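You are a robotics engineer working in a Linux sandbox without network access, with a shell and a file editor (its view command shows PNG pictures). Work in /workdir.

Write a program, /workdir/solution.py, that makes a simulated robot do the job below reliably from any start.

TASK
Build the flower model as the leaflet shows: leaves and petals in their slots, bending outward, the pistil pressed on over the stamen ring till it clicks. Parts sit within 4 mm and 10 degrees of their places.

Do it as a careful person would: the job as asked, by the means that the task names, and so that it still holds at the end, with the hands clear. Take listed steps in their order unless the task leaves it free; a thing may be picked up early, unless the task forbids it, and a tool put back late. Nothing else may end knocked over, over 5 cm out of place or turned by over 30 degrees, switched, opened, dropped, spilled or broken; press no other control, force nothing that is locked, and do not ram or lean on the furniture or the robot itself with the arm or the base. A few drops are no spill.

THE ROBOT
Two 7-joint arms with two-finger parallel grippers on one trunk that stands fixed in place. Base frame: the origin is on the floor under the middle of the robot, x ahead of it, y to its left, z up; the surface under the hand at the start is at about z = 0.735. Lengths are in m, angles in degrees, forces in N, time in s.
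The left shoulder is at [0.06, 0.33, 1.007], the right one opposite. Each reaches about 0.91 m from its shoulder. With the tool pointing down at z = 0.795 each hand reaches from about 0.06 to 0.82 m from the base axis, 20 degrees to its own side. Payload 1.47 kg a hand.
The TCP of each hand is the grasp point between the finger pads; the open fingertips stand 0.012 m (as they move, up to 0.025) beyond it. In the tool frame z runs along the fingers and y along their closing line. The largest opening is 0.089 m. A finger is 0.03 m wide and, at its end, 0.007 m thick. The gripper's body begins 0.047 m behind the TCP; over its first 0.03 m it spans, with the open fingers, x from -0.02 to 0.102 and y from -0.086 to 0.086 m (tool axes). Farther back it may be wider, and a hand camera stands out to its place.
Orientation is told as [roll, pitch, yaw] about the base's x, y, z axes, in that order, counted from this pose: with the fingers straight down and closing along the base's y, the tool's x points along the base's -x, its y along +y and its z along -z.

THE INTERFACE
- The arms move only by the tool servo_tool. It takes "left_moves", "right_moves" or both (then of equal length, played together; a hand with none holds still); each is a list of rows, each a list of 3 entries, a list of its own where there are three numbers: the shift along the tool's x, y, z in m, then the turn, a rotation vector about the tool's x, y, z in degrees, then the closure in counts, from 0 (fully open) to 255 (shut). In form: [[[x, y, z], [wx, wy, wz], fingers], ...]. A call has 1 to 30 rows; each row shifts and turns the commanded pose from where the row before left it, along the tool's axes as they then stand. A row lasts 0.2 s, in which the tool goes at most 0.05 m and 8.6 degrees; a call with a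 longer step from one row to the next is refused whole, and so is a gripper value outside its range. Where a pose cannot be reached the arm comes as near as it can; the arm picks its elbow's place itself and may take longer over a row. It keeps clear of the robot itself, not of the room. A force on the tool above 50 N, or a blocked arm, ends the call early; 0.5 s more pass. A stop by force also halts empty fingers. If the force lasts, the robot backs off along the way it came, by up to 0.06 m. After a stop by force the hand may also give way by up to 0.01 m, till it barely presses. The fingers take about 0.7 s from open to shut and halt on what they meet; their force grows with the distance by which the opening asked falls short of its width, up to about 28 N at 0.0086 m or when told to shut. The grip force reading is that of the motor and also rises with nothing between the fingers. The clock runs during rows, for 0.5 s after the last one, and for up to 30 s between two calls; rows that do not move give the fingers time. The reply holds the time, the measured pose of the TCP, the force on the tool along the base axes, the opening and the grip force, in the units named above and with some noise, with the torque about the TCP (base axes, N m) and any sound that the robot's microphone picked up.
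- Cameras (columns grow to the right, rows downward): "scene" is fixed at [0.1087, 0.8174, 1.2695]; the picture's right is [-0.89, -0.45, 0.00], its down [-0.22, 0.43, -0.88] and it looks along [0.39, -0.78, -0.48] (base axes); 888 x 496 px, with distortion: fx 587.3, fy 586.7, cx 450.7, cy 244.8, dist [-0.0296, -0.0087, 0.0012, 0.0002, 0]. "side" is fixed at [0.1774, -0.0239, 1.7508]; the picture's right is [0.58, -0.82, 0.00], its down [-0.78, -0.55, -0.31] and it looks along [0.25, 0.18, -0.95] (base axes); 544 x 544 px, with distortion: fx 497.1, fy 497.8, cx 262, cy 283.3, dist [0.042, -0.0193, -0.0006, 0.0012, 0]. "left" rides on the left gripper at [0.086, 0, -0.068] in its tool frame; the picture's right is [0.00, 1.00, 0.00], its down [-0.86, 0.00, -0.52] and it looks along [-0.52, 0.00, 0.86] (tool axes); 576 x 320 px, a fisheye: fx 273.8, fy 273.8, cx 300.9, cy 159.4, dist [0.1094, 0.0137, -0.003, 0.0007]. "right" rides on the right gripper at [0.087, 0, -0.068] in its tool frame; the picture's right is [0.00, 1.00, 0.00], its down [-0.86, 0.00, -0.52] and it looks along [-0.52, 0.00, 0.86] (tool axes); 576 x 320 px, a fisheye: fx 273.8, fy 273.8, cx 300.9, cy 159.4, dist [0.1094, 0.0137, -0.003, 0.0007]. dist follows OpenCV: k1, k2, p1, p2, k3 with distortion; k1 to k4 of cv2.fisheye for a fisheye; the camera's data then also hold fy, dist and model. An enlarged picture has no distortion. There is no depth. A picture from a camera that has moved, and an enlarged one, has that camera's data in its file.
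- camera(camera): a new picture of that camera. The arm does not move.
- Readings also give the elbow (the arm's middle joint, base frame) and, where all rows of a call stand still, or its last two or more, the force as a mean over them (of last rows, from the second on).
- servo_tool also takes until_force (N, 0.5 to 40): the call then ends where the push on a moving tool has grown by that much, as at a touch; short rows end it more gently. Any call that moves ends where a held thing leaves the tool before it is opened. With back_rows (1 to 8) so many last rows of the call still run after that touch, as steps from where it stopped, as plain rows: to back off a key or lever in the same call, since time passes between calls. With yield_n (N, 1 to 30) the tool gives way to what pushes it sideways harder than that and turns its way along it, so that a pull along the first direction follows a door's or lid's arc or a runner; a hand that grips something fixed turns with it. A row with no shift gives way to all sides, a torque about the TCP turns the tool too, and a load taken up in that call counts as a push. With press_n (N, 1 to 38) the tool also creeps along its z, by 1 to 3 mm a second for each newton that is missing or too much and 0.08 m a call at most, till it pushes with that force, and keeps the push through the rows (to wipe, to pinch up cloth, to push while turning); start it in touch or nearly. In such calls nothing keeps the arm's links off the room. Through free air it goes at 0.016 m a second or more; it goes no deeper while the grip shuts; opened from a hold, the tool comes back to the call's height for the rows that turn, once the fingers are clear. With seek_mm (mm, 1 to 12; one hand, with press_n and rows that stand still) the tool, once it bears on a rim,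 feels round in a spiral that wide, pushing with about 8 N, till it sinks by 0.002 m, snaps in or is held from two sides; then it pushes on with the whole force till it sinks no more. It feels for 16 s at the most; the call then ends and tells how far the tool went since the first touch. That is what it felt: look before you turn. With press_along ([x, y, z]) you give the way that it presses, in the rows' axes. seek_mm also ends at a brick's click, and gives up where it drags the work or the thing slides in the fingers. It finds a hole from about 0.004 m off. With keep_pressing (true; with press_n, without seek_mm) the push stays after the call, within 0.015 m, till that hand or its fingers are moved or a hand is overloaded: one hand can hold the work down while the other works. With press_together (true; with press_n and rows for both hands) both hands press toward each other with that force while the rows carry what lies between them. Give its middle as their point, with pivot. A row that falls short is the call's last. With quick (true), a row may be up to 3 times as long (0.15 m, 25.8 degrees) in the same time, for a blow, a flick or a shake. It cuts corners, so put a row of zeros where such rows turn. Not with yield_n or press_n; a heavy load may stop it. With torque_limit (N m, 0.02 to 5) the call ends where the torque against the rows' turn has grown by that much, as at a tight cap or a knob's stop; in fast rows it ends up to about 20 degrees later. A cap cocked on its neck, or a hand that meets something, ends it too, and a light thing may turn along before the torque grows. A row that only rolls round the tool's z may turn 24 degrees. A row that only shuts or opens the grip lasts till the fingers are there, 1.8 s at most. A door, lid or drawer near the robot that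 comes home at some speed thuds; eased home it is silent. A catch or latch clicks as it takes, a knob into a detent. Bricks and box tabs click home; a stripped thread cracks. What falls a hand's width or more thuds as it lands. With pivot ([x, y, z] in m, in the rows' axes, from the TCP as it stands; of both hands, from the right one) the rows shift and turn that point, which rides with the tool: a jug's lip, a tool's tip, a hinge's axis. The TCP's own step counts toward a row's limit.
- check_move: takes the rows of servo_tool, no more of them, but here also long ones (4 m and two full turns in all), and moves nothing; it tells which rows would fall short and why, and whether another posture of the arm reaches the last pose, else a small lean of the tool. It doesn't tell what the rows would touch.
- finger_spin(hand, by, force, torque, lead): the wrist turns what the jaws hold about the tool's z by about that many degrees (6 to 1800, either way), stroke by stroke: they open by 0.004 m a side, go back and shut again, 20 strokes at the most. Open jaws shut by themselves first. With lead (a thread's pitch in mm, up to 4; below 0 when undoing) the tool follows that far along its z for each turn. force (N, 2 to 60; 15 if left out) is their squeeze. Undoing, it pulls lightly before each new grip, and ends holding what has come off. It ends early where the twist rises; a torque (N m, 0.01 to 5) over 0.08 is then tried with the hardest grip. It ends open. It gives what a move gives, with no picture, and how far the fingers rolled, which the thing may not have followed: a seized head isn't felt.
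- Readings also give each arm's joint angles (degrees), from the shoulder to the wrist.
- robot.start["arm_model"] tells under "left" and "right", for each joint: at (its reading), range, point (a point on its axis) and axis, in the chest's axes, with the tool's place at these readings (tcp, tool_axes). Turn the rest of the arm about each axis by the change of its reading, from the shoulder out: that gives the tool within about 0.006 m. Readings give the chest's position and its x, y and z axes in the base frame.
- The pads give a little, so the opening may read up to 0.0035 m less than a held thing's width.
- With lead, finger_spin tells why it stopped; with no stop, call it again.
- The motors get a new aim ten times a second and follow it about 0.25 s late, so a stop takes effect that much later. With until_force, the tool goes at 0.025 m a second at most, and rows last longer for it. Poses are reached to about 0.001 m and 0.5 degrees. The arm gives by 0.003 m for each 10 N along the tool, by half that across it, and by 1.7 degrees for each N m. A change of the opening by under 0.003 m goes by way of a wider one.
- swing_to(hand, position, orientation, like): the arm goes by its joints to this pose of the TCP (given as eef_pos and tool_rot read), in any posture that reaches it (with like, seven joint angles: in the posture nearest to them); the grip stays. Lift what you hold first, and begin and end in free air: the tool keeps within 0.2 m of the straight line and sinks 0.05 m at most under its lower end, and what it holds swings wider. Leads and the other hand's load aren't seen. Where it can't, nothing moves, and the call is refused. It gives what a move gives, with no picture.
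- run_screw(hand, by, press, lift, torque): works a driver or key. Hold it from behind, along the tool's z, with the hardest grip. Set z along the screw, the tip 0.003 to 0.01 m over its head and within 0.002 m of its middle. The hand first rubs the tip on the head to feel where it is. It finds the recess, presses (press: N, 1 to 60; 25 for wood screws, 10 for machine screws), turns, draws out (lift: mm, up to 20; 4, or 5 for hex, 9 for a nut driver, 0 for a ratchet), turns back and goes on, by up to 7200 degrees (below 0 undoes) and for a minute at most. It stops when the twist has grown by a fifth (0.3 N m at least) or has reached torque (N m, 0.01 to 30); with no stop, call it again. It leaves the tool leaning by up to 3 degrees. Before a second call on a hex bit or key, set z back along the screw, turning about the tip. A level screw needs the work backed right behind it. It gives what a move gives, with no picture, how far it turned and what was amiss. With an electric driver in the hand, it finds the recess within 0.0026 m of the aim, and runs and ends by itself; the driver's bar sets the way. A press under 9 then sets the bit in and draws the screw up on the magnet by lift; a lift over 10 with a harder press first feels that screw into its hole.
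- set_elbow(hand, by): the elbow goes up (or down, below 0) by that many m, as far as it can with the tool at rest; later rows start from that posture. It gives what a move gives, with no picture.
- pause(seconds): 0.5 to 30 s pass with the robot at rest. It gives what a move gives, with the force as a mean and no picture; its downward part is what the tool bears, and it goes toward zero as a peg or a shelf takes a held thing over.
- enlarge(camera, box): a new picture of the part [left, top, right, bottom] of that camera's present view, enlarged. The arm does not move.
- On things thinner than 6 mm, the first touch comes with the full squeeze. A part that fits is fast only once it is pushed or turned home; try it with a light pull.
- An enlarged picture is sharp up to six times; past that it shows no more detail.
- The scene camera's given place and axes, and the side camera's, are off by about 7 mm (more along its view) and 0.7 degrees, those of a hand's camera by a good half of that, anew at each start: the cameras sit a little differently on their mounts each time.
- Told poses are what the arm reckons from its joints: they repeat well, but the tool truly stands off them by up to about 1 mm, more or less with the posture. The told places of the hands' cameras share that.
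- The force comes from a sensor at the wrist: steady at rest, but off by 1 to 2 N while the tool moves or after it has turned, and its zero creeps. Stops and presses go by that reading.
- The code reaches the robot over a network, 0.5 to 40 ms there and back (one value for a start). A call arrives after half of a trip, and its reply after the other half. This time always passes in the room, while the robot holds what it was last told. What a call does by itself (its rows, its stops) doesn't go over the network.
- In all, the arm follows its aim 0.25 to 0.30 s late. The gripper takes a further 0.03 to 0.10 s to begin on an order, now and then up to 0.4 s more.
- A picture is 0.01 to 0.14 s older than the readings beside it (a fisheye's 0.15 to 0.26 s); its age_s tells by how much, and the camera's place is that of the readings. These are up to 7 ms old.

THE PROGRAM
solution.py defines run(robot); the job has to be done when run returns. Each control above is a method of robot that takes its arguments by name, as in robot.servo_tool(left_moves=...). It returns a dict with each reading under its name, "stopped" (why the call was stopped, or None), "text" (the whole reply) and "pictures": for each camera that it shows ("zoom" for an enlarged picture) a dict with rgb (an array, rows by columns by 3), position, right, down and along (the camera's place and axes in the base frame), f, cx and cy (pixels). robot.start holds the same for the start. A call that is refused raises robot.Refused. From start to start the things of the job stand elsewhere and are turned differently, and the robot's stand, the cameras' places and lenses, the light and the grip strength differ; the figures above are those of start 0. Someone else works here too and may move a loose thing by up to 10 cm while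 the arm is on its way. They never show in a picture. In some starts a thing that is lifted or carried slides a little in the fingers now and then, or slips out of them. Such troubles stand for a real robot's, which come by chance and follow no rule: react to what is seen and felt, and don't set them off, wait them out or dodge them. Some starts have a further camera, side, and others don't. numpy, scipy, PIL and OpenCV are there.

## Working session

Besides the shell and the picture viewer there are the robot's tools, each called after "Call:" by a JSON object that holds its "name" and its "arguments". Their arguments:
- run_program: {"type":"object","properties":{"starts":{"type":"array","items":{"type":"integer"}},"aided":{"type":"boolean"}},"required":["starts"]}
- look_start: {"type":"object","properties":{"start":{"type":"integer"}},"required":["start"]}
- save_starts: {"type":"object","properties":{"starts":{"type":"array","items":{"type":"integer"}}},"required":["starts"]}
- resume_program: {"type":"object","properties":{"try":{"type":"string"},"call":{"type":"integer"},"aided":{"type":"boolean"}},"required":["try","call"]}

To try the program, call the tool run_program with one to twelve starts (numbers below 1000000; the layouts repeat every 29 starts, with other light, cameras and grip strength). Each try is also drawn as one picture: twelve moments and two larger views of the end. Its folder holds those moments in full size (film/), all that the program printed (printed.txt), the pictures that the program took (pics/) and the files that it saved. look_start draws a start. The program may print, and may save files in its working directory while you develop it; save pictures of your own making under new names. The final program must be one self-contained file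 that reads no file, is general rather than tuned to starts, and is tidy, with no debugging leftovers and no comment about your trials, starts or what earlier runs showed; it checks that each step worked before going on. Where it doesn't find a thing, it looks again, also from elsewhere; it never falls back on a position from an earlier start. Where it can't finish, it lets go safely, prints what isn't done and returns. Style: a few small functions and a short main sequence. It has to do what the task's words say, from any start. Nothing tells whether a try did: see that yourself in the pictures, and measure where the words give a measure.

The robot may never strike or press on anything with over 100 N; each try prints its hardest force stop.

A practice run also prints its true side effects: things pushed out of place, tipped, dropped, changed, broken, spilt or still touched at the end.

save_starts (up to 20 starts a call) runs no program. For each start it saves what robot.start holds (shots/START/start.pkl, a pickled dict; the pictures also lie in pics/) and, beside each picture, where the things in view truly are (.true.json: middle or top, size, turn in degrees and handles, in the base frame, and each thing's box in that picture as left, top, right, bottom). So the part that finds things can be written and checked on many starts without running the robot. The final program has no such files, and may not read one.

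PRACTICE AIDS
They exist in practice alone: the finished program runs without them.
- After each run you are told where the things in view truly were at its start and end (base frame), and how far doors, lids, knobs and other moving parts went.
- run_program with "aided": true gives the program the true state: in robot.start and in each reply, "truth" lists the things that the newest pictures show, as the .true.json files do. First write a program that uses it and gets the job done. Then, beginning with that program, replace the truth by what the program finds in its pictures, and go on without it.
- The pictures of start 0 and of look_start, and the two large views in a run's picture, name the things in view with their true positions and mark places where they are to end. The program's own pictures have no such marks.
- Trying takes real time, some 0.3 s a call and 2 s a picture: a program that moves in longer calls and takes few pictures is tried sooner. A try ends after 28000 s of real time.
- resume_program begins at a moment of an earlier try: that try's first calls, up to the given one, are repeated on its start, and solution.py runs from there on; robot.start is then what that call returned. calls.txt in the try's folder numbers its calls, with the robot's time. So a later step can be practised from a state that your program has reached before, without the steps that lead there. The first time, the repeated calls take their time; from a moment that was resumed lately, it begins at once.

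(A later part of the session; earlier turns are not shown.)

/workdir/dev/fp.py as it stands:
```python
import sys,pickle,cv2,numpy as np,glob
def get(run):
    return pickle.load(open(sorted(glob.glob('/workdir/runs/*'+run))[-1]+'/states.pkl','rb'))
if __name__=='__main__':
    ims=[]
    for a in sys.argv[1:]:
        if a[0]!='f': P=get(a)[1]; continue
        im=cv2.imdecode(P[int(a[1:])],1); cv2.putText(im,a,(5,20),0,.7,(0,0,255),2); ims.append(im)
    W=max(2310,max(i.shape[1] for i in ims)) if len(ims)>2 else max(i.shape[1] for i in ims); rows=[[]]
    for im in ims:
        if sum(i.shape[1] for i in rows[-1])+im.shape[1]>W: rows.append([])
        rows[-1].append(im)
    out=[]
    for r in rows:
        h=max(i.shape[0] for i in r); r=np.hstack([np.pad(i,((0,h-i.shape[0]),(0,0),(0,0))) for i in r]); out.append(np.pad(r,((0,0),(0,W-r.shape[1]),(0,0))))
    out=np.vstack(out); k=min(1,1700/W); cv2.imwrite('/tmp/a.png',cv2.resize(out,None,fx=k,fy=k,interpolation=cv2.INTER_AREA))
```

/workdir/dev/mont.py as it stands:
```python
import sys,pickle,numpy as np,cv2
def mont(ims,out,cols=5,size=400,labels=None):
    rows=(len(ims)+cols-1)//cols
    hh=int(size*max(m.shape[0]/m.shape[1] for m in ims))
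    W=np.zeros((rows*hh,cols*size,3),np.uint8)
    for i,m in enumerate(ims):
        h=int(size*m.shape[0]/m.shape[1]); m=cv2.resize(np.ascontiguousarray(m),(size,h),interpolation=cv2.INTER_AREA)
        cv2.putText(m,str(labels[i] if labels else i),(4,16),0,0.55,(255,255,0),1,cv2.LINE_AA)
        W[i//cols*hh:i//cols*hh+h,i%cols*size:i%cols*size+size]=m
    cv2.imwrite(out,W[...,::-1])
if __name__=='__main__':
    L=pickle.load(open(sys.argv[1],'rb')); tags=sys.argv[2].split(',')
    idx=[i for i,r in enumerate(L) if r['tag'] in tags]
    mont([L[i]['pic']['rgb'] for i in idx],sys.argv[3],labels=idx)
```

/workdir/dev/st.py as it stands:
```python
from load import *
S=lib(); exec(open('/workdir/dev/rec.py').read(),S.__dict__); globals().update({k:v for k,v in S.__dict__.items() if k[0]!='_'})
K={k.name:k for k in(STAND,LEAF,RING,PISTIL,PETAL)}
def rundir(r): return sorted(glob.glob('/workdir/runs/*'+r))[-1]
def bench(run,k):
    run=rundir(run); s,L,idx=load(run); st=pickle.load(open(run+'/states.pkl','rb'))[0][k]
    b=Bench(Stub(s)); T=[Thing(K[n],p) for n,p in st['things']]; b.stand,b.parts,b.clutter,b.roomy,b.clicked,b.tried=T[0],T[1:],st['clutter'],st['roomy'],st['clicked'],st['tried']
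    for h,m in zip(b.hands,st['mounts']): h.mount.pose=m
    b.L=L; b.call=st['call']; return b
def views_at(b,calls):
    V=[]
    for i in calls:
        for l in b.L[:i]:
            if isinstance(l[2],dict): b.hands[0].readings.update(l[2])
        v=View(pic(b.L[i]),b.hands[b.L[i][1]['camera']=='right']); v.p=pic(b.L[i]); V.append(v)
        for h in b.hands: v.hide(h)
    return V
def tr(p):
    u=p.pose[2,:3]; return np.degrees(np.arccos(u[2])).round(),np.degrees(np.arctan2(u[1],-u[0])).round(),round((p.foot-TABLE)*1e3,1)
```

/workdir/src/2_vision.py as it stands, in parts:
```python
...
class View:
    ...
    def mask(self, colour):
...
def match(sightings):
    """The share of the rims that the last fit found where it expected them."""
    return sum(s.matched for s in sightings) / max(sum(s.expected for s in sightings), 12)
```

```bash
cd /workdir && for r in runs/012_*; do echo == $r; grep "follow" $r/notes.txt | grep "'stand'" | grep "'leaf'" | sed 's/follow//' | tr -d "'" | cut -c1-170 | awk 'NR<=7'; done
```

```text
== runs/012_start261
[67 128.4]  [(leaf, [587.4, 15.8, 819.7], [25/27, 14/26]), (stand, [517.3, 14.7, 801.9], [66/80, 14/14, 66/76, 43/43])] f4
[71 136.8]  [(leaf, [587.2, 16.0, 796.3], [12/22, 18/22]), (stand, [517.3, 14.7, 801.9], [52/77, 14/15, 68/79, 44/44])] f5
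[108 210.7]  [(leaf, [447.2, 15.2, 820.6], [10/22, 8/20]), (stand, [516.9, 15.9, 802.0], [61/79, 36/36, 61/81, 38/38])] f10
[154 314.5]  [(leaf, [446.5, 17.3, 820.7], [9/22, 8/23]), (stand, [516.7, 15.9, 802.0], [65/80, 37/37, 58/81, 38/38])] f15
[200 419.4]  [(leaf, [447.1, 15.9, 820.6], [16/37, 3/21]), (stand, [516.6, 15.7, 801.9], [50/80, 38/38, 58/82, 38/38])] f20
[288 609.5]  [(leaf, [446.5, 14.4, 820.5], [27/27, 7/19]), (stand, [517.2, 15.5, 801.9], [60/66, 17/17, 69/85, 40/40])] f28
[293 618.7]  [(leaf, [443.6, 17.7, 804.0], [19/25, 8/17]), (stand, [517.3, 15.5, 801.7], [61/66, 16/16, 53/76, 42/42])] f29
== runs/012_start262
[65 119.0]  [(leaf, [561.9, -46.5, 820.4], [25/32, 29/31]), (stand, [493.3, -49.1, 803.3], [52/76, 15/15, 77/77, 0/0])] f4
[69 127.0]  [(leaf, [562.8, -49.0, 796.3], [23/26, 28/29]), (stand, [493.3, -49.1, 803.3], [41/70, 27/30, 74/74, 0/0])] f5
[138 270.5]  [(leaf, [423.8, -47.8, 820.1], [21/29, 27/31]), (stand, [492.9, -48.5, 802.8], [64/67, 43/43, 50/74, 21/21])] f13
[142 275.8]  [(leaf, [424.2, -48.2, 806.9], [20/29, 26/29]), (stand, [492.9, -48.8, 802.8], [55/59, 43/43, 44/65, 15/20])] f14
[146 279.6]  [(leaf, [423.7, -48.7, 819.3], [20/29, 26/29]), (stand, [492.9, -48.4, 802.7], [64/67, 43/43, 50/72, 20/21])] f15
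[150 287.8]  [(leaf, [423.2, -48.2, 795.5], [22/28, 20/23]), (stand, [492.8, -48.7, 802.7], [47/51, 44/44, 41/61, 13/19])] f16
== runs/012_start263
[157 330.9]  [(leaf, [545.9, 38.6, 823.2], [10/23, 9/20]), (stand, [474.4, 34.4, 803.7], [62/85, 15/15, 67/76, 43/43])] f10
[270 571.5]  [(leaf, [541.8, 36.4, 820.8], [10/15, 22/29]), (stand, [474.9, 33.9, 803.5], [56/56, 0/0, 57/67, 39/39])] f18
[275 579.9]  [(leaf, [543.6, 33.6, 805.3], [10/13, 15/29]), (stand, [474.8, 33.8, 803.5], [32/34, 0/0, 52/67, 39/39])] f19
[279 583.8]  [(leaf, [544.0, 34.1, 820.7], [8/15, 22/29]), (stand, [474.9, 33.9, 803.5], [49/49, 0/0, 52/71, 39/39])] f20
[284 592.5]  [(leaf, [545.2, 33.4, 804.7], [6/13, 21/30]), (stand, [474.8, 33.6, 803.5], [34/34, 0/0, 55/69, 39/39])] f21
[288 596.4]  [(leaf, [544.8, 33.3, 821.2], [11/15, 25/31]), (stand, [474.8, 33.6, 803.5], [44/44, 2/3, 52/69, 39/39])] f22
[292 601.0]  [(leaf, [546.1, 32.1, 813.1], [9/15, 20/31]), (stand, [474.5, 33.4, 803.6], [32/32, 0/3, 51/68, 39/39])] f23
== runs/012_start264
[65 124.2]  [(leaf, [542.8, -6.4, 818.6], [13/44, 13/28]), (stand, [472.7, -6.8, 802.5], [40/76, 15/15, 63/76, 0/0])] f4
[160 317.1]  [(leaf, [542.6, -10.4, 820.9], [17/35, 20/29]), (stand, [472.5, -6.9, 802.3], [41/67, 4/5, 61/68, 0/0])] f10
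[165 326.9]  [(leaf, [543.1, -7.0, 796.9], [16/27, 25/31]), (stand, [472.3, -7.1, 802.3], [32/68, 21/21, 47/59, 0/0])] f11
[310 596.5]  [(leaf, [404.3, -8.3, 819.3], [16/25, 9/26]), (stand, [472.9, -6.4, 802.4], [70/74, 42/42, 58/81, 14/14])] f26
[314 603.5]  [(leaf, [403.5, -4.4, 794.0], [13/26, 9/23]), (stand, [473.2, -6.7, 802.4], [71/77, 44/44, 48/74, 16/16])] f27
[358 705.0]  [(leaf, [403.4, -11.4, 819.3], [21/30, 16/39]), (stand, [473.2, -6.8, 802.3], [67/74, 41/41, 42/73, 17/18])] f33
[362 710.1]  [(leaf, [404.9, -7.0, 808.6], [23/31, 17/40]), (stand, [473.1, -6.8, 802.4], [62/67, 44/44, 41/73, 18/18])] f34
== runs/012_start265
[173 337.4]  [(leaf, [521.7, 53.1, 819.6], [15/30, 6/11]), (stand, [450.8, 57.6, 802.0], [68/71, 22/22, 39/40, 2/2])] f10
[251 509.3]  [(leaf, [522.3, 55.9, 819.7], [14/22, 16/29]), (stand, [450.8, 56.9, 801.4], [60/87, 11/15, 64/70, 43/43])] f16
[255 513.9]  [(leaf, [520.9, 59.9, 810.3], [12/24, 16/27]), (stand, [450.6, 56.3, 801.3], [54/84, 9/14, 64/70, 44/44])] f17
[259 517.7]  [(leaf, [521.4, 57.0, 820.9], [7/23, 19/29]), (stand, [450.7, 56.7, 801.2], [59/86, 11/14, 63/69, 43/43])] f18
[264 527.0]  [(leaf, [522.2, 60.0, 803.6], [13/22, 15/26]), (stand, [450.6, 57.0, 801.3], [37/68, 9/14, 64/71, 44/44])] f19
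[268 530.8]  [(leaf, [520.0, 59.8, 818.4], [11/24, 12/23]), (stand, [449.9, 58.3, 801.3], [54/83, 12/16, 64/71, 43/43])] f20
[272 534.4]  [(leaf, [520.1, 59.5, 815.2], [6/21, 12/25]), (stand, [449.9, 58.5, 801.3], [58/80, 12/15, 66/72, 43/43])] f21
== runs/012_start266
[99 196.9]  [(leaf, [543.1, -4.7, 820.0], [19/29, 19/34]), (stand, [473.8, -8.1, 802.8], [71/78, 42/42, 40/73, 18/18])] f6
[103 204.9]  [(leaf, [543.7, -8.2, 795.7], [22/28, 13/28]), (stand, [473.8, -7.8, 802.9], [64/71, 43/43, 36/69, 16/17])] f7
[204 424.6]  [(leaf, [405.1, -9.2, 820.4], [15/15, 21/23]), (stand, [473.7, -7.9, 802.9], [57/57, 6/6, 3/5, 12/12])] f18
[208 432.8]  [(leaf, [405.4, -8.4, 795.1], [3/3, 10/20]), (stand, [473.7, -7.6, 802.9], [44/46, 0/1, 0/0, 5/6])] f19
== runs/012_start267
[141 257.0]  [(leaf, [337.9, -26.7, 818.8], [10/12, 22/35]), (stand, [409.7, -29.2, 802.8], [47/50, 3/3, 63/76, 22/22])] f8
[145 262.4]  [(leaf, [340.4, -30.4, 807.0], [13/14, 26/36]), (stand, [409.4, -29.4, 803.1], [40/42, 2/2, 51/68, 22/22])] f9
[149 266.1]  [(leaf, [341.0, -30.2, 819.9], [10/11, 29/36]), (stand, [409.8, -29.5, 803.2], [41/41, 3/3, 58/74, 22/22])] f10
[153 271.3]  [(leaf, [340.1, -30.1, 806.9], [10/11, 28/38]), (stand, [409.5, -29.5, 803.4], [38/41, 4/4, 55/68, 22/22])] f11
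[157 275.0]  [(leaf, [340.4, -30.2, 820.5], [10/12, 30/37]), (stand, [409.7, -29.5, 803.4], [38/38, 4/4, 58/74, 21/22])] f12
[162 282.5]  [(leaf, [338.8, -30.5, 806.9], [10/11, 32/38]), (stand, [409.5, -29.5, 803.5], [37/40, 3/3, 58/69, 22/22])] f13
[166 286.2]  [(leaf, [340.4, -29.9, 820.5], [10/11, 26/37]), (stand, [409.6, -29.5, 803.5], [40/40, 4/4, 61/74, 22/22])] f14
== runs/012_start268
[131 267.5]  [(leaf, [520.5, 35.6, 818.8], [11/31, 9/25]), (stand, [452.5, 35.8, 802.9], [33/80, 24/24, 53/78, 0/0])] f8
[177 374.1]  [(leaf, [524.7, 40.6, 819.4], [6/31, 11/24]), (stand, [452.2, 35.4, 802.8], [52/79, 41/41, 50/75, 0/0])] f12
[228 483.8]  [(leaf, [524.0, 39.8, 819.7], [4/27, 12/29]), (stand, [452.2, 35.4, 803.0], [56/84, 40/40, 51/75, 0/0])] f16
[279 596.4]  [(leaf, [523.4, 39.2, 820.3], [3/28, 8/26]), (stand, [452.2, 35.5, 802.8], [56/82, 40/40, 51/75, 0/0])] f20
[327 697.5]  [(leaf, [521.4, 36.4, 821.3], [9/11, 13/27]), (stand, [451.9, 36.5, 802.7], [28/31, 2/2, 53/78, 21/21])] f24
[332 705.6]  [(leaf, [522.3, 36.1, 805.1], [10/12, 15/27]), (stand, [451.3, 36.3, 802.7], [34/40, 1/1, 49/73, 22/22])] f25
[336 709.5]  [(leaf, [521.0, 36.6, 819.1], [12/15, 12/27]), (stand, [452.0, 36.5, 802.6], [28/32, 2/2, 51/77, 20/20])] f26
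== runs/012_start269
[97 191.1]  [(leaf, [502.2, 34.5, 818.9], [19/29, 19/30]), (stand, [433.1, 33.6, 801.9], [36/74, 18/18, 65/74, 43/43])] f6
[101 199.2]  [(leaf, [502.4, 34.6, 795.4], [20/24, 25/32]), (stand, [432.8, 33.5, 802.1], [35/69, 14/17, 50/57, 44/44])] f7
[214 422.9]  [(leaf, [365.7, 30.3, 820.1], [13/28, 14/26]), (stand, [433.3, 33.9, 801.7], [38/77, 15/18, 67/78, 43/43])] f18
[218 427.8]  [(leaf, [364.5, 30.4, 809.4], [9/34, 23/34]), (stand, [433.4, 33.9, 801.7], [39/75, 15/16, 63/77, 43/43])] f19
[222 431.8]  [(leaf, [364.4, 35.2, 818.3], [11/31, 20/26]), (stand, [433.1, 33.9, 801.6], [41/77, 14/16, 60/72, 43/43])] f20
[226 435.9]  [(leaf, [362.8, 32.5, 811.5], [13/37, 17/29]), (stand, [433.3, 33.8, 801.6], [47/77, 14/18, 62/74, 43/43])] f21
[230 439.7]  [(leaf, [363.6, 33.5, 819.8], [11/31, 15/24]), (stand, [433.1, 33.8, 801.6], [44/77, 16/17, 59/73, 42/42])] f22
== runs/012_start270
[156 331.8]  [(leaf, [585.7, 77.2, 821.8], [24/28, 11/21]), (stand, [515.8, 78.6, 803.6], [67/83, 15/15, 75/80, 43/43])] f10
[161 341.6]  [(leaf, [585.5, 77.4, 800.3], [19/22, 13/23]), (stand, [515.3, 78.3, 803.5], [55/81, 15/15, 80/84, 44/44])] f11
[198 416.8]  [(leaf, [444.8, 82.3, 821.1], [25/38, 15/24]), (stand, [514.9, 77.9, 803.7], [59/84, 28/28, 77/83, 42/42])] f16
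[202 422.0]  [(leaf, [445.5, 78.7, 809.1], [28/38, 18/27]), (stand, [514.8, 78.1, 803.6], [54/80, 39/39, 80/85, 43/43])] f17
[206 425.8]  [(leaf, [445.6, 76.3, 823.4], [15/34, 11/24]), (stand, [514.8, 78.6, 803.4], [57/83, 33/33, 80/83, 42/42])] f18
[250 529.4]  [(leaf, [446.1, 80.9, 822.6], [19/31, 17/22]), (stand, [514.6, 78.2, 803.5], [70/87, 36/36, 76/81, 43/43])] f23
[255 538.7]  [(leaf, [443.7, 77.7, 805.5], [12/31, 10/28]), (stand, [514.7, 78.3, 803.4], [60/82, 41/41, 77/86, 43/43])] f24
== runs/012_start271
[67 128.7]  [(leaf, [544.0, -4.1, 817.8], [14/27, 18/19]), (stand, [472.7, -5.5, 802.3], [66/85, 4/15, 74/75, 44/44])] f4
[72 138.3]  [(leaf, [541.6, -7.3, 797.0], [12/23, 17/19]), (stand, [472.7, -5.6, 802.2], [45/70, 4/15, 72/75, 45/45])] f5
[146 287.1]  [(leaf, [403.4, -4.3, 819.9], [29/29, 18/23]), (stand, [472.2, -4.8, 802.2], [73/85, 38/38, 79/80, 32/32])] f13
[150 295.4]  [(leaf, [402.9, -4.5, 795.5], [25/26, 12/17]), (stand, [472.4, -4.6, 802.0], [51/74, 44/44, 78/83, 42/42])] f14
== runs/012_start272
[95 184.3]  [(leaf, [496.3, -4.7, 818.8], [27/31, 18/25]), (stand, [427.9, -10.0, 802.4], [57/78, 22/22, 68/72, 0/0])] f6
[99 192.7]  [(leaf, [497.2, -4.3, 795.7], [24/25, 22/26]), (stand, [427.9, -10.1, 802.2], [47/71, 34/34, 51/52, 0/0])] f7
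[200 403.6]  [(leaf, [358.0, -13.0, 821.4], [14/24, 13/20]), (stand, [428.1, -10.0, 802.2], [63/83, 16/16, 72/79, 19/21])] f18
[204 408.3]  [(leaf, [359.3, -13.0, 809.9], [12/24, 5/20]), (stand, [428.0, -9.9, 802.0], [61/83, 14/14, 65/79, 19/22])] f19
[208 412.1]  [(leaf, [358.5, -16.0, 820.0], [16/25, 7/20]), (stand, [428.1, -9.8, 802.0], [67/81, 14/15, 70/80, 19/22])] f20
[212 416.6]  [(leaf, [357.8, -11.6, 811.5], [14/28, 7/19]), (stand, [428.1, -9.8, 801.9], [58/80, 14/15, 68/79, 17/22])] f21
[216 420.6]  [(leaf, [358.8, -14.5, 819.8], [14/27, 4/16]), (stand, [428.0, -9.7, 801.9], [62/81, 15/15, 71/79, 21/22])] f22
```

```bash
cd /workdir/dev && python fp.py start268 f7 f8 f11 f12 f23 f24
```

```text
(no output)
```

View /tmp/a.png

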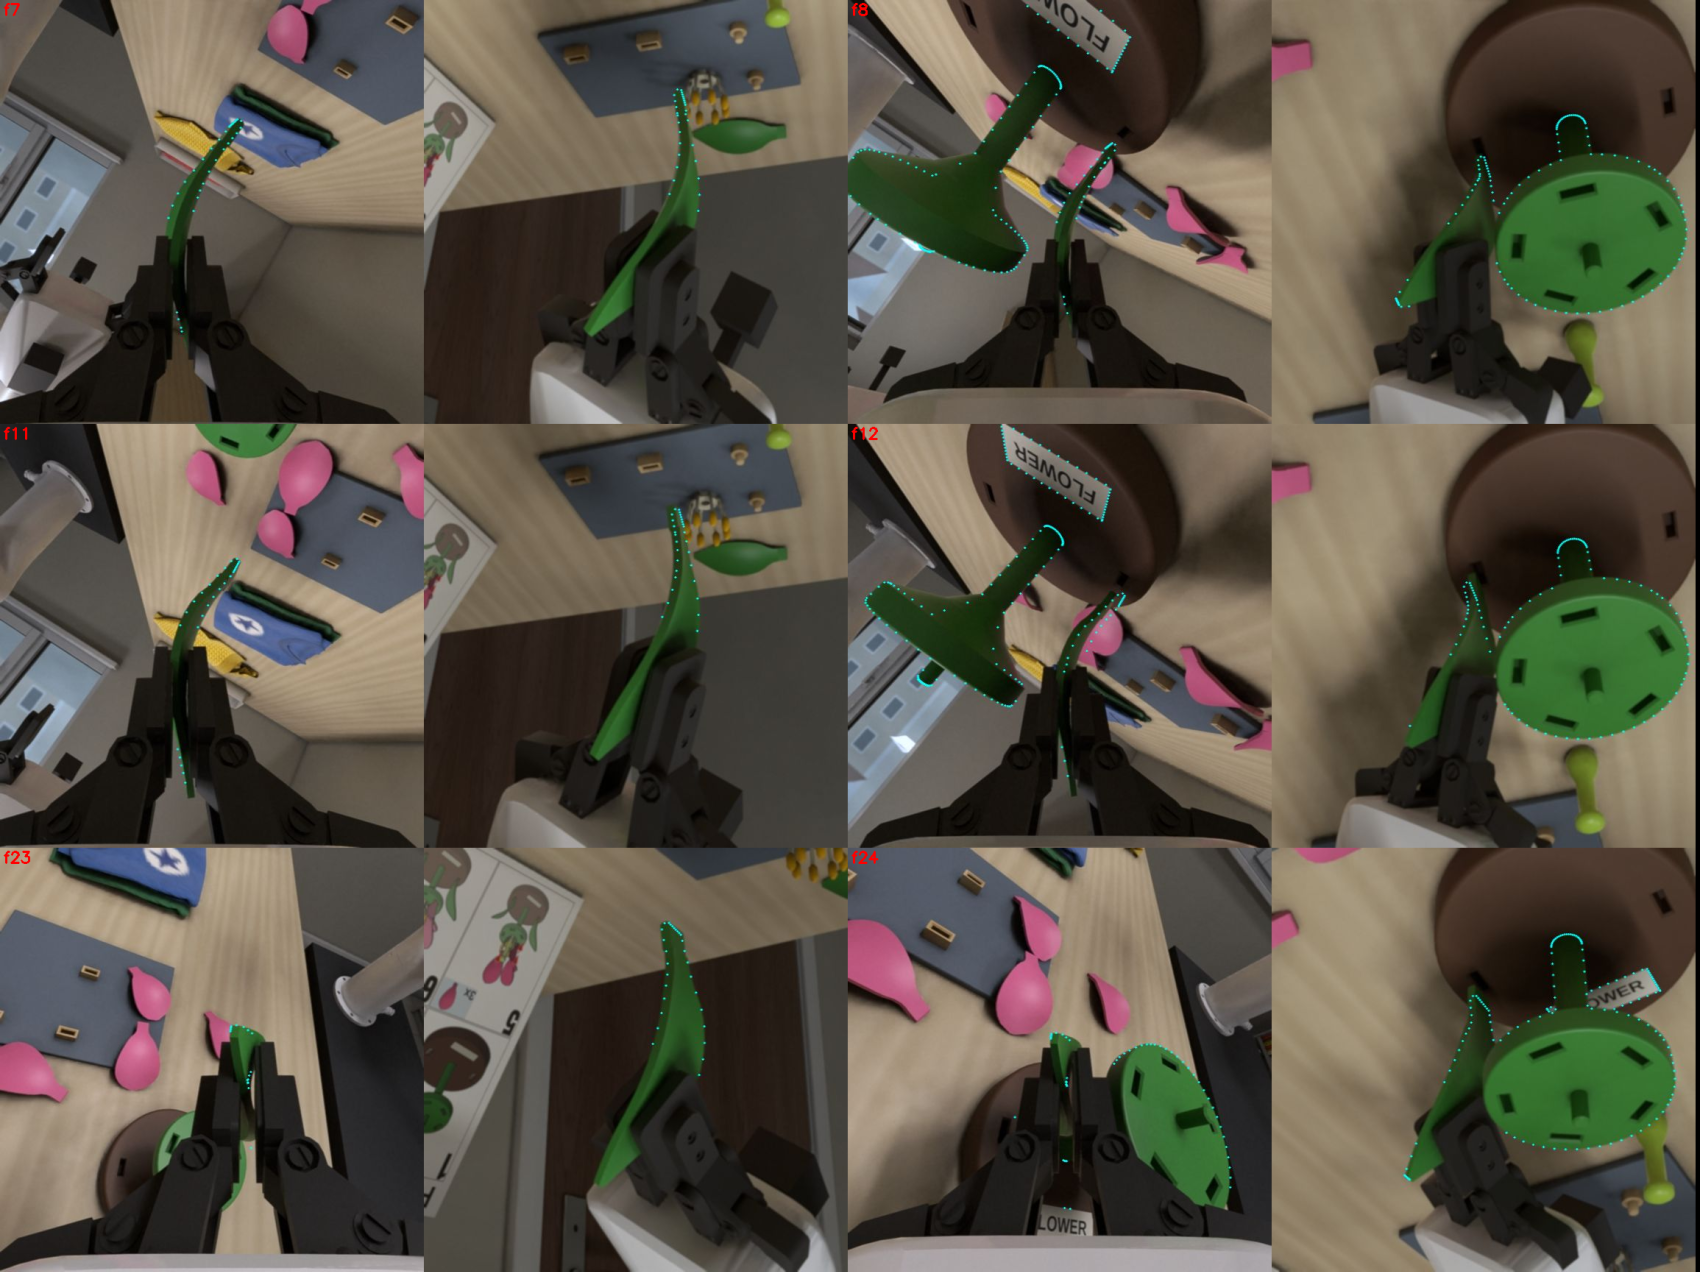

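```bash
cd /workdir/dev && cat load.py && cat > m1.py <<'E'
from st import *
b=bench('start268',4)
V=views_at(b,[175,176,172,173])
ims=[]
for v in V:
    rgb=v.p['rgb']; print(rgb.shape,v.focal, b.hands[0].table_colour)
    m=v.mask('green'); im=np.uint8(np.clip(rgb*1.8,0,255))[...,::-1].copy()
    im2=im.copy(); im2[m]=(255,255,0)
    ims.append(np.vstack([cv2.resize(i,(430,430),interpolation=cv2.INTER_AREA) for i in(im,im2)]))
cv2.imwrite('/tmp/a.png',np.hstack(ims))
r=V[0].p['rgb']; print(r[280,290:330].T)
E
OMP_NUM_THREADS=1 python m1.py
```

```text
import pickle,glob,cv2,numpy as np,sys,os
sys.path.insert(0,'/workdir/dev')
from mont import mont
def load(run):
    run=run if os.path.isdir(run) else '/workdir/runs/'+run
    s,L=pickle.load(open(run+'/log.pkl','rb'))
    fs=sorted(glob.glob(run+'/pics/*_zoom.png'),key=lambda f:int(os.path.basename(f).split('_')[0]))
    idx=[i for i,l in enumerate(L) if l[0]=='enlarge' and isinstance(l[2],dict)]
    for i,f in zip(idx[::-1],fs[::-1]) if len(fs)>len(idx) else zip(idx,fs): L[i][2]['pictures']['zoom']['file']=f
    return s,L,idx
def pic(l):
    p=dict(l[2]['pictures']['zoom']); p['rgb']=cv2.imread(p['file'])[...,::-1].copy(); return p
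def lib():
    import types
    m=types.ModuleType('sol'); sys.modules['sol']=m
    for f in sorted(glob.glob('/workdir/src/*.py')): exec(compile(open(f).read(),f,'exec'),m.__dict__)
    m.note=lambda *a:None
    return m
class Stub:
    class Refused(Exception): pass
    def __init__(s,start): s.start=start
def truth(s,L):
    th={}
    for t in s.get('truth',[])+sum([l[2].get('truth',[]) for l in L if isinstance(l[2],dict)],[]): th[t['name'],tuple(np.round(t['centre'],2))]=t
    return list(th.values())
def overlay(p,sights,scale=1):
    im=p['rgb'].copy()
    for s in sights:
        P,n,w=s.outline(); px,d=s.view.project(P)
        for q in px: cv2.circle(im,tuple(np.int32(q*16)),12,(0,255,255),-1,cv2.LINE_AA,4)
    return im
np.set_printoptions(suppress=True,linewidth=200,precision=2)
(576, 576, 3) 350.2 [199. 171. 129.]
(576, 576, 3) 1149.1 [199. 171. 129.]
(576, 576, 3) 409.4 [199. 171. 129.]
(576, 576, 3) 987.9 [199. 171. 129.]
[[141 141 141 137 134 132 131 129 125 125 126 126 129 133 136  97  47  33  27  27  27  27  26  25  23  24  22  26  43  46  44  49  48  49  54  55  55  55  60  67]
 [117 117 117 113 110 108 106 104 102 102 103 105 105 110 116  84  42  39  40  43  43  44  43  41  39  42  39  42  54  57  54  57  56  58  61  61  60  59  61  63]
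 [ 87  87  87  84  80  79  78  78  74  74  76  77  77  82  89  59  17  12  11  13  13  14  12  10   7   9   7  10  23  27  24  26  25  27  31  31  32  32  34  37]]
```

View /tmp/a.png

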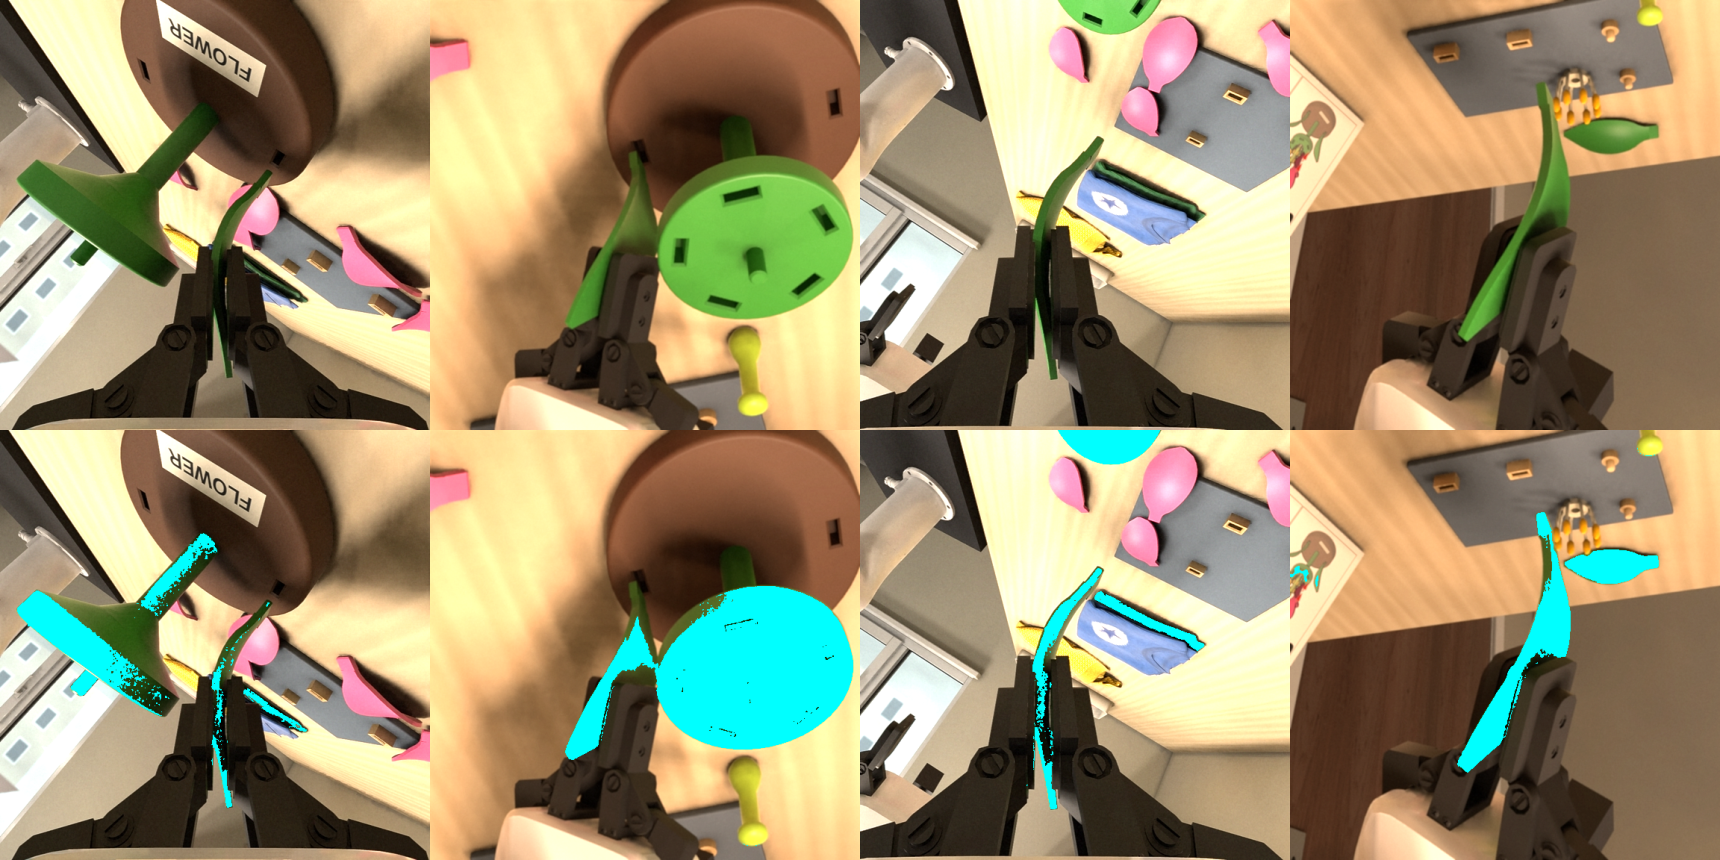

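```bash
cd /workdir/dev && cat > sm.py <<'E'
import sys,re,glob
for run in sys.argv[1:]:
  for d in sorted(glob.glob('/workdir/runs/'+run)):
    out=[];cur=''
    for l in open(d+'/notes.txt'):
        m=re.match(r'\[(\d+) ([\d.]+)\] +(.*)',l)
        if not m: continue
        i,t,s=m.groups()
        if s.startswith('take'):
            w=s.split(); 
            try: g=re.search(r'w=(\S+) way=(\(.*\)) tilt=(\d+).*skew=(\S+) direct=(\w)',s).groups()
            except: g=('?',)*5
            out.append(f"\n {i} {w[1][0].upper()} {w[2][:5]} w{g[0][2:]} {g[1].replace(' ','')} t{g[2]}"+('' if g[3]=='None' else ' sk'+g[3])+(' D' if g[4]=='T' else ''))
        elif s.startswith('seat'): out.append('s'+s.split()[1])
        elif s.startswith('left to go'): out.append(re.search(r', (\S+)\]',s).group(1))
        elif s.startswith('lay down'): out.append('lay')
        elif s.startswith('drag'): out.append('\n '+i+' DRAG')
        elif s.startswith('REFUSED'): out.append('R')
        elif s.startswith('SETBACK'): out.append('!'+s[8:].replace('the ','')[-22:])
        elif 'thud' in s: out.append('THUD')
    print(d[-12:],' '.join(out).replace(' R R',' RR').replace('R R','RR'))
E
python sm.py '012_start26[1-7]'
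```

```text
012_start261 
 17 L stand w008 (5,180,0,10) t5 
 47 L leaf w007 (35,0,0,5) t67 D R s0 0.8 
 90 L leaf w007 (35,0,0,5) t68 D s1 lay !not where it should be 
 134 L leaf w007 (35,0,0,5) t65 D R s1 lay !not where it should be 
 180 L leaf w007 (45,0,0,5) t53 D R s1 lay !not where it should be 
 226 R leaf w007 (55,180,7,5) t42 D RRRRRRR lay !finds no way to a pose 
 270 R leaf w007 (35,0,7,5) t63 D s1 2.5 2.4 2.4 16.9 13.8 15.6 lay !leaf does not go in 
 362 R leaf w007 (65,0,-7,5) t32 D s1 3.1 
 404 L stame w044 (-5,180,0,10) t4 D s2 -0.368 
 445 L pisti w019 (-5,180,0,10) t5 D s3 -0.688 
 487 R petal w051 (-35,0,-7,10) t29 D s5 0.963 
 528 R petal w051 (-55,0,7,5) t12 D s4 0.774 
 569 L petal w051 (-75,180,0,10) t9 lay 
 601 L petal w051 (-55,0,7,5) t12 D s6 14.1 14.9 14.9 14.5 14.9 14.8 lay !petal does not go in 
 690 L petal w051 (-55,0,7,5) t11 D s6 14.2 15.2 15.1 14.9 15.1 14.9 lay !petal does not go in 
 779 L petal w051 (-5,180,7,5) t62 D R s6 1.016 
 822 L petal w051 (-65,0,0,10) t2 lay 
 854 L petal w051 (-5,180,7,5) t61 D s8 10.9 0.567 
 903 L petal w051 (-55,0,7,5) t12 D RRRRRRR lay !finds no way to a pose 
 946 L petal w051 (-45,0,7,5) t20 D s7 0.49
012_start262 
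 17 R stand w008 (5,180,0,10) t5 
 47 L leaf w007 (65,0,-7,5) t39 D s1 0.279 
 88 L leaf w007 (105,0,0,10) t4 lay 
 120 R leaf w007 (65,0,-7,5) t34 D s0 11.1 0.637 
 169 L stame w044 (5,180,0,10) t3 D s2 -0.569 
 210 R pisti w019 (5,180,0,10) t5 D s3 -0.995 
 252 R petal w051 (-25,0,-7,10) t37 D s5 10.8 11.0 11.1 12.0 12.2 0.506 
 333 R petal w051 (-45,0,7,5) t22 D RRRRRRR lay !finds no way to a pose 
 378 R petal w051 (-45,180,-7,5) t22 D RRRRRRR lay !finds no way to a pose 
 423 R petal w051 (-35,0,7,5) t31 D s6 0.063 
 464 R petal w051 (-65,180,0,10) t3 lay 
 496 R petal w051 (-55,0,7,5) t19 D s4 0.895 
 537 R petal w051 (-65,180,0,10) t3 lay 
 569 L petal w051 (-85,0,0,10) t19 lay 
 601 L petal w051 (-45,0,7,5) t20 D s8 15.1 15.8 16.0 15.7 16.0 15.9 lay !petal does not go in 
 690 L petal w051 (-5,180,7,5) t61 D s7 0.433 
 731 R petal w051 (-95,0,0,10) t30 sk40 lay 
 763 R petal w051 (-55,0,0,10) t13 lay 
 795 L petal w051 (-45,0,7,5) t22 D s8 16.1 16.1 16.3 16.5 16.9 16.8 lay !petal does not go in 
 884 L petal w051 (-45,0,7,5) t21 D s8 16.0 15.9 16.2 16.2 16.1 15.2 lay !petal does not go in 
 973 L petal w051 (-35,180,-7,5) t31 D s8 0.601
012_start263 
 17 R stand w008 (-5,180,0,10) t5 
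 47 L leaf w037 (-75,0,7,10) t5 sk0 lay 
 79 L leaf w007 (35,0,0,5) t68 D THUD !: held thing left tool 
 105 L leaf w007 (75,0,7,10) t30 lay 
 137 L leaf w007 (35,0,0,5) t61 D R s0 lay RRRRR THUD !not where it should be 
 188 L leaf w014 (115,0,0,10) t1 lay 
 220 L leaf w014 (175,180,7,10) t61 lay THUD 
 252 L leaf w037 (-5,180,0,10) t63 D s0 10.1 9.2 16.9 25.6 12.7 22.5 lay !leaf does not go in 
 342 L leaf w007 (-65,180,-7,5) t33 D s1 15.8 19.2 lay !not where it should be 
 398 R leaf w007 (-65,0,7,5) t34 D s0 lay ! sits badly in fingers 
 437 R leaf w007 (-55,180,-7,5) t44 D R s0 12.5 0.012 !no leaf is in sight !no leaf is in sight !no leaf is in sight !no leaf is in sight !no leaf is in sight !no leaf is in sight
012_start264 
 17 R stand w008 (5,0,0,10) t5 
 47 L leaf w007 (45,0,-7,5) t49 D s1 lay RRRRR !not where it should be 
 97 L leaf w007 (35,0,0,5) t64 D RRRRRRR lay !finds no way to a pose 
 140 L leaf w007 (65,0,-7,5) t33 D R s1 2.0 
 184 R leaf w007 (55,0,0,10) t42 sk-20 lay R 
 218 R leaf w007 (55,180,7,5) t43 D RRRRRRR lay !finds no way to a pose !no leaf is in sight !no leaf is in sight 
 292 R leaf w007 (35,0,0,5) t63 D s0 1.5 lay !not where it should be 
 340 R leaf w007 (65,0,-7,5) t38 D s0 13.0 12.6 12.5 13.5 13.2 13.4 lay !leaf does not go in !no leaf is in sight
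012_start265 
 17 L pisti w019 (5,0,0,10) t5 lay 
 49 L stame w044 (-5,0,0,10) t3 lay 
 81 R stand w008 (5,180,0,10) t5 
 111 R leaf w007 (-45,180,-7,5) t52 D RRRRRRR lay RRRRRRR !finds no way to a pose 
 155 R leaf w007 (-65,0,7,5) t31 D s0 lay !not where it should be 
 199 L leaf w007 (115,0,0,10) t14 lay 
 231 L leaf w007 (35,0,0,5) t66 D R s0 16.1 6.8 21.6 lay RRR !not where it should be 
 302 L leaf w007 (65,0,-7,5) t37 D s1 lay R ! sits badly in fingers 
 343 L leaf w007 (55,0,-7,5) t42 D R s0 1.0 
 386 L leaf w007 (115,0,0,5) t14 lay RRRRRRR !finds no way to a pose 
 426 L leaf w014 (175,180,7,10) t61 lay R THUD 
 460 L leaf w037 (-45,0,0,10) t22 lay 
 492 L leaf w037 (-55,180,0,10) t12 lay RR 
 527 L leaf w037 (-55,0,0,10) t12 lay 
 559 L leaf w037 (-55,180,0,10) t11 lay 
 591 R leaf w037 (-65,0,0,10) t2 lay 
 623 R leaf w037 (-65,180,0,10) t2 lay 
 655 R leaf w037 (-85,0,0,10) t19 lay 
 687 L leaf w037 (-65,180,0,10) t2 lay 
 719 L leaf w037 (-65,0,0,10) t2 lay 
 751 L leaf w037 (-65,180,0,10) t1 lay 
 783 R leaf w037 (-75,0,0,10) t9 lay 
 815 R leaf w037 (-5,180,0,5) t61 D s1 14.8 -0.849 
 864 L stame w044 (-5,180,0,10) t1 D s2 0.278 
 905 L pisti w019 (-5,0,0,10) t5 D s3 -0.202 
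 947 R petal w051 (-35,0,-7,10) t32 D s5 1.1 
 988 R petal w051 (-45,0,7,5) t19 D s4 0.707 
 1029 R petal w051 (-5,180,7,5) t56 D s6 11.4 11.2 lay !not where it should be 
 1085 R petal w051 (-35,180,-7,5) t30 D s6 11.4 9.5 9.7 12.0 8.3 11.0 lay !petal does not go in 
 1177 L petal w051 (-45,0,7,5) t22 D s6 11.9 12.3 12.2 12.3 12.5 12.0 lay !petal does not go in 
 1266 L petal w051 (-5,180,7,5) t60 D s6 1.4 
 1307 R petal w051 (-55,0,0,5) t11 sk20 lay 
 1339 R petal w051 (-45,0,7,5) t20 D s8 0.818 
 1380 R petal w051 (-125,0,7,10) t61 sk20 lay R
012_start266 
 17 R leaf w007 (-105,180,0,10) t5 lay 
 49 L stand w008 (-5,0,0,10) t5 
 79 R leaf w007 (-55,180,-7,5) t45 D R s1 0.973 
 122 L leaf w037 (-75,0,0,5) t6 lay 
 154 L leaf w037 (-65,180,0,10) t1 lay 
 186 L leaf w037 (-5,180,0,5) t62 D s0 -0.304 
 227 L stame w044 (-25,180,0,10) t26 D s2 0.197 
 268 L pisti w019 (-5,0,0,10) t5 D s3 -0.484 
 309 R petal w051 (-35,180,0,10) t34 D s5 1.3 lay !not where it should be 
 356 L petal w051 (-35,0,-7,10) t30 D RRRRRRR lay RRRRRRR !finds no way to a pose THUD 
 400 R petal w051 (-25,180,7,10) t41 D THUD !: held thing left tool 
 426 R petal w051 (-45,180,7,5) t26 D s5 1.3 
 467 R petal w051 (-65,0,0,5) t2 lay 
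 499 R petal w051 (-55,180,-7,5) t12 D RRRRRRR lay !finds no way to a pose 
 543 L petal w051 (65,0,7,5) t44 D s6 0.783 
 584 R petal w051 (-45,0,7,10) t21 D s4 1.2 
 625 L petal w014 (115,0,0,10) t4 lay 
 657 L petal w014 (175,180,7,10) t67 lay !: held thing left tool 
 685 L petal w014 (115,0,0,10) t6 lay 
 717 L petal w014 (175,180,7,10) t65 sk20 lay R 
 751 L petal w051 (-35,0,7,5) t31 D s8 0.701 
 792 R petal w014 (105,0,0,10) t5 lay RR 
 827 R petal w014 (175,180,7,10) t65 lay 
 859 R petal w051 (-45,0,7,5) t21 D !: held thing left tool 
 887 R petal w051 (-45,0,7,5) t20 D s7 0.431
012_start267 
 17 R pisti w019 (5,0,0,10) t5 lay 
 49 L stand w008 (-5,0,0,10) t5 
 79 L leaf w007 (-55,180,0,5) t42 D RRRRRRR lay RRRRRRR !finds no way to a pose 
 123 L leaf w007 (-55,0,0,5) t41 D s0 11.2 10.8 10.6 10.7 11.0 10.5 lay RRRRRRR !finds no way to a pose 
 219 L leaf w007 (95,0,0,10) t4 lay 
 251 L leaf w007 (65,0,-7,5) t33 D s1 13.5 12.8 12.4 13.2 13.2 13.2 lay !leaf does not go in 
 340 L leaf w007 (35,0,7,5) t64 D R s1 13.1 1.2 
 391 L leaf w014 (95,180,7,10) t19 lay 
 423 R leaf w014 (175,180,7,10) t60 sk-20 lay !: held thing left tool 
 450 R leaf w014 (175,180,7,10) t61 lay THUD !: held thing left tool 
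 478 L leaf w014 (115,0,-7,10) t1 sk40 !fingers missed leaf 
 504 L leaf w014 (105,180,7,10) t1 lay 
 536 L leaf w014 (175,180,7,5) t62 lay THUD 
 568 L leaf w007 (-35,180,0,5) t68 D s0 11.7 lay !not where it should be 
 620 L leaf w007 (-65,180,-7,5) t34 D s0 11.8 11.4 12.0 10.8 11.8 -0.343 
 702 L stame w044 (5,180,0,10) t3 D s2 -0.347 
 743 R pisti w019 (-5,180,0,10) t6 D s3 -0.208 
 784 L petal w051 (-25,180,7,10) t40 D s4 0.93 
 825 R petal w051 (-35,0,0,10) t34 D s6 0.4 
 866 R petal w051 (-45,0,7,5) t19 D s5 0.474 
 907 L petal w051 (-45,0,7,5) t20 D s8 1.2 
 948 R petal w014 (-65,0,-7,5) t3 sk0 !something beside petal 
 973 R petal w014 (-65,180,7,5) t3 sk-20 lay 
 1005 R petal w014 (-65,0,0,5) t1 lay 
 1037 R petal w014 (-65,180,0,5) t2 lay 
 1069 L petal w051 (-75,180,0,10) t9 lay !: held thing left tool 
 1096 L petal w051 (-85,0,0,10) t19 lay 
 1128 L petal w051 (-75,180,0,10) t11 lay 
 1160 L petal w051 (-75,0,0,10) t11 lay RRRR 
 1197 L petal w051 (-105,0,7,10) t42 lay 
 1229 L petal w051 (-55,0,0,10) t11 lay 
 1261 L petal w051 (-65,180,0,10) t3 lay 
 1293 L petal w051 (-65,0,0,10) t1 lay 
 1325 L petal w051 (-65,180,0,10) t1 lay
```

```bash
cd /workdir/dev && python sm.py '012_start269' '012_start27*'; awk -F'[][ ]' '$2>=601 && $2<=632' ../runs/012_start261/notes.txt | cut -c1-200
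```

```text
012_start269 
 17 L stand w008 (5,0,0,10) t5 
 47 L leaf w007 (95,0,0,10) t9 lay 
 79 L leaf w007 (65,0,-7,5) t34 D s0 0.749 
 120 L leaf w007 (-105,180,0,10) t0 lay 
 152 L leaf w007 (-35,180,0,5) t60 D RRRRRRR lay !finds no way to a pose 
 196 L leaf w007 (-65,180,-7,5) t31 D s1 12.1 15.4 18.9 lay !not where it should be !no leaf is in sight 
 275 L leaf w007 (-65,0,7,5) t32 D RRR THUD !: held thing left tool 
 307 L leaf w014 (175,180,7,10) t60 lay THUD 
 339 L leaf w007 (-35,180,7,5) t61 D s1 -0.412 
 380 L stame w044 (-5,0,0,10) t6 D s2 -0.775 
 421 R pisti w019 (-25,0,0,10) t25 D s3 -0.767 
 462 R petal w051 (-35,180,7,10) t30 D s5 0.387 
 503 L petal w051 (-55,0,7,5) t9 D s6 13.3 1.7 
 552 R petal w051 (-5,180,7,5) t61 D s4 0.587 
 593 R petal w051 (-35,180,-7,5) t29 D s8 0.854 
 634 R petal w051 (-45,0,7,5) t24 D s7 1.9
012_start270 
 17 L petal w051 (-65,0,0,10) t2 lay 
 49 L stand w008 (5,0,0,10) t5 
 79 L leaf w007 (45,0,-7,5) t55 D ! something beside leaf 
 104 L leaf w007 (75,0,0,10) t25 lay 
 136 L leaf w007 (35,0,-7,5) t63 D R s0 2.7 
 180 L leaf w007 (45,0,-7,5) t55 D s1 12.7 lay !not where it should be 
 232 L leaf w007 (35,0,-7,5) t63 D s1 3.4 lay !not where it should be 
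 281 L leaf w007 (55,0,-7,5) t45 D s1 2.0 lay !not where it should be 
 329 L leaf w007 (45,0,-7,5) t55 D s1 14.6 15.4 16.0 21.8 25.5 27.4 lay !leaf does not go in 
 418 L leaf w007 (35,0,7,5) t63 D s1 14.7 20.2 22.6 29.6 33.0 lay !not where it should be 
 498 L leaf w007 (65,0,-7,5) t33 D s1 lay ! sits badly in fingers
012_start271 
 17 R stand w008 (-5,0,0,10) t5 
 47 L leaf w007 (35,0,-7,5) t69 D R s0 3.0 
 91 L leaf w007 (135,0,-7,10) t36 lay RRRR 
 128 L leaf w007 (35,0,0,5) t63 D s1 0.51 
 169 L stame w044 (-15,0,0,10) t17 D s2 -0.766 
 210 R pisti w019 (-5,180,0,10) t5 D s3 -0.074 
 251 R petal w051 (-35,0,-7,10) t32 D s5 1.3 
 292 R petal w051 (-45,180,-7,5) t20 D R s4 0.663 
 335 R petal w051 (-65,0,0,10) t2 lay 
 367 L petal w051 (-55,180,0,10) t10 lay 
 399 L petal w051 (-45,0,7,5) t21 D !: held thing left tool 
 426 L petal w051 (-5,180,7,5) t61 D s6 0.716 
 467 R petal w051 (-15,180,7,5) t55 D s7 1.6 
 508 R petal w051 (-55,0,-7,10) t3 sk40 lay 
 540 R petal w051 (-55,0,7,5) t12 D RRRRRRR lay !finds no way to a pose 
 584 R petal w051 (-35,180,-7,5) t31 D s8 0.923
012_start272 
 17 R stand w008 (5,180,0,10) t5 !y as much as was asked 
 45 L leaf w007 (95,0,0,10) t2 lay 
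 77 L leaf w007 (45,0,-7,5) t54 D s1 1.0 
 118 L leaf w007 (125,0,0,10) t27 lay 
 150 L leaf w007 (95,0,0,10) t4 lay 
 182 L leaf w007 (35,0,0,5) t64 D s0 14.9 16.3 20.0 21.3 22.2 22.6 lay !not where it should be 
 270 L leaf w007 (35,0,0,5) t65 D s0 3.6 4.2 20.8 18.4 17.3 8.2 lay !leaf does not go in 
 362 L leaf w007 (35,0,0,5) t67 D s0 15.2 14.7 16.5 16.6 15.4 lay !not where it should be 
 442 L leaf w007 (35,0,0,5) t64 D s0 15.7 lay !not where it should be 
 494 L leaf w007 (35,0,0,5) t68 D s0 15.0 3.7 7.9 21.1 17.9 19.7 lay !leaf does not go in !no leaf is in sight
[601 1202.2] follow [('leaf', [589.0, 18.6, 792.9], ['28/29', '27/29', '35/45', '42/46'])] f87
[601 1202.2] follow [('leaf', [445.5, 9.3, 792.6], ['18/25', '24/34', '34/46', '36/45'])] f88
[601 1202.2] follow [('stamen ring', [517.5, 13.6, 874.1], ['38/48', '49/49', '29/31', '54/55'])] f89
[601 1202.2] follow [('pistil', [517.4, 13.4, 891.8], ['24/26', '28/28', '13/24', '27/28'])] f90
[601 1202.2] follow [('petal', [514.4, 65.2, 879.7], ['32/32', '36/36', '37/42', '29/29'])] f91
[601 1202.2] follow [('petal', [467.2, 26.8, 879.8], ['30/35', '31/39', '37/47', '34/43'])] f92
[601 1202.2] stand [0.517, 0.013, 0.735] 3.6 0.904
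[601 1202.2] survey [('petal', [746, 22, 736]), ('petal', [676, -14, 736]), ('petal', [665, 141, 736])] seated [0, 1, 2, 3, 4, 5] state13
[601 1202.2]    cost 5.9
[601 1202.2] take left petal [0.746, 0.022, 0.736] w=0.051 way=(-55, 0, 7, 5) tilt=12 open=0.058 skew=None direct=True
[606 1220.1] follow [('petal', [745.1, 23.5, 737.3], ['49/49', '57/57'])] f93
[606 1220.1]    shift [0.3, 1.7, 2.2] 2.9
[609 1228.0]    width 0.051 [0.2, 0.1, 0.2]
[609 1228.0]    cost 2.3
[612 1240.3]    cost 1.051
[616 1242.3] follow [('petal', [490.6, -28.0, 1007.3], ['29/29', '35/35'])] f94
[616 1242.3]    seat 6 in hand [-1.2, -0.6, -0.2][0.6, -0.8, 0.8] gap 0.881
[619 1247.5] follow [('petal', [491.4, -29.8, 906.7], ['28/29', '17/20']), ('stand', [517.2, 15.4, 801.4], ['10/10', '3/3', '59/68', '13/15'])] f95
[619 1247.5]    hover [4.2, 2.8, 25.5][1.0, -3.5, 1.7]
[621 1252.5]    >> stopped in row 10 (left hand): the force on the tool changed by as much as was asked; the commanded pose now lies on the row's line, as far along as t
[621 1252.5]    left to go [0.4, 0.1, 14.1] [-0.1, -0.7, 0.9]
[623 1252.5] follow [('petal', [490.3, -27.3, 895.4], ['24/27', '27/27']), ('stand', [517.0, 15.1, 801.3], ['3/3', '0/0', '56/67', '20/20'])] f96
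[623 1252.5]    sits [0.4, 0.4, 15.1][0.2, -0.5, -0.4]
[627 1256.4] follow [('petal', [489.6, -27.0, 903.9], ['25/26', '22/22']), ('stand', [517.2, 15.3, 801.2], ['1/1', '0/0', '53/67', '9/12'])] f97
[627 1256.4]    hover [-0.1, -0.2, 24.0][0.3, 0.6, 0.1]
[629 1260.9]    >> stopped in row 8 (left hand): the force on the tool changed by as much as was asked; the commanded pose now lies on the row's line, as far along as th
[629 1260.9]    left to go [-0.2, 0.4, 14.9] [0.1, -0.5, 1.0]
[631 1260.9] follow [('petal', [490.5, -27.3, 895.2], ['26/27', '24/27']), ('stand', [517.0, 15.1, 801.1], ['1/1', '0/0', '53/67', '21/21'])] f98
[631 1260.9]    sits [0.1, 0.1, 15.1][-0.1, -0.4, 0.6]
```

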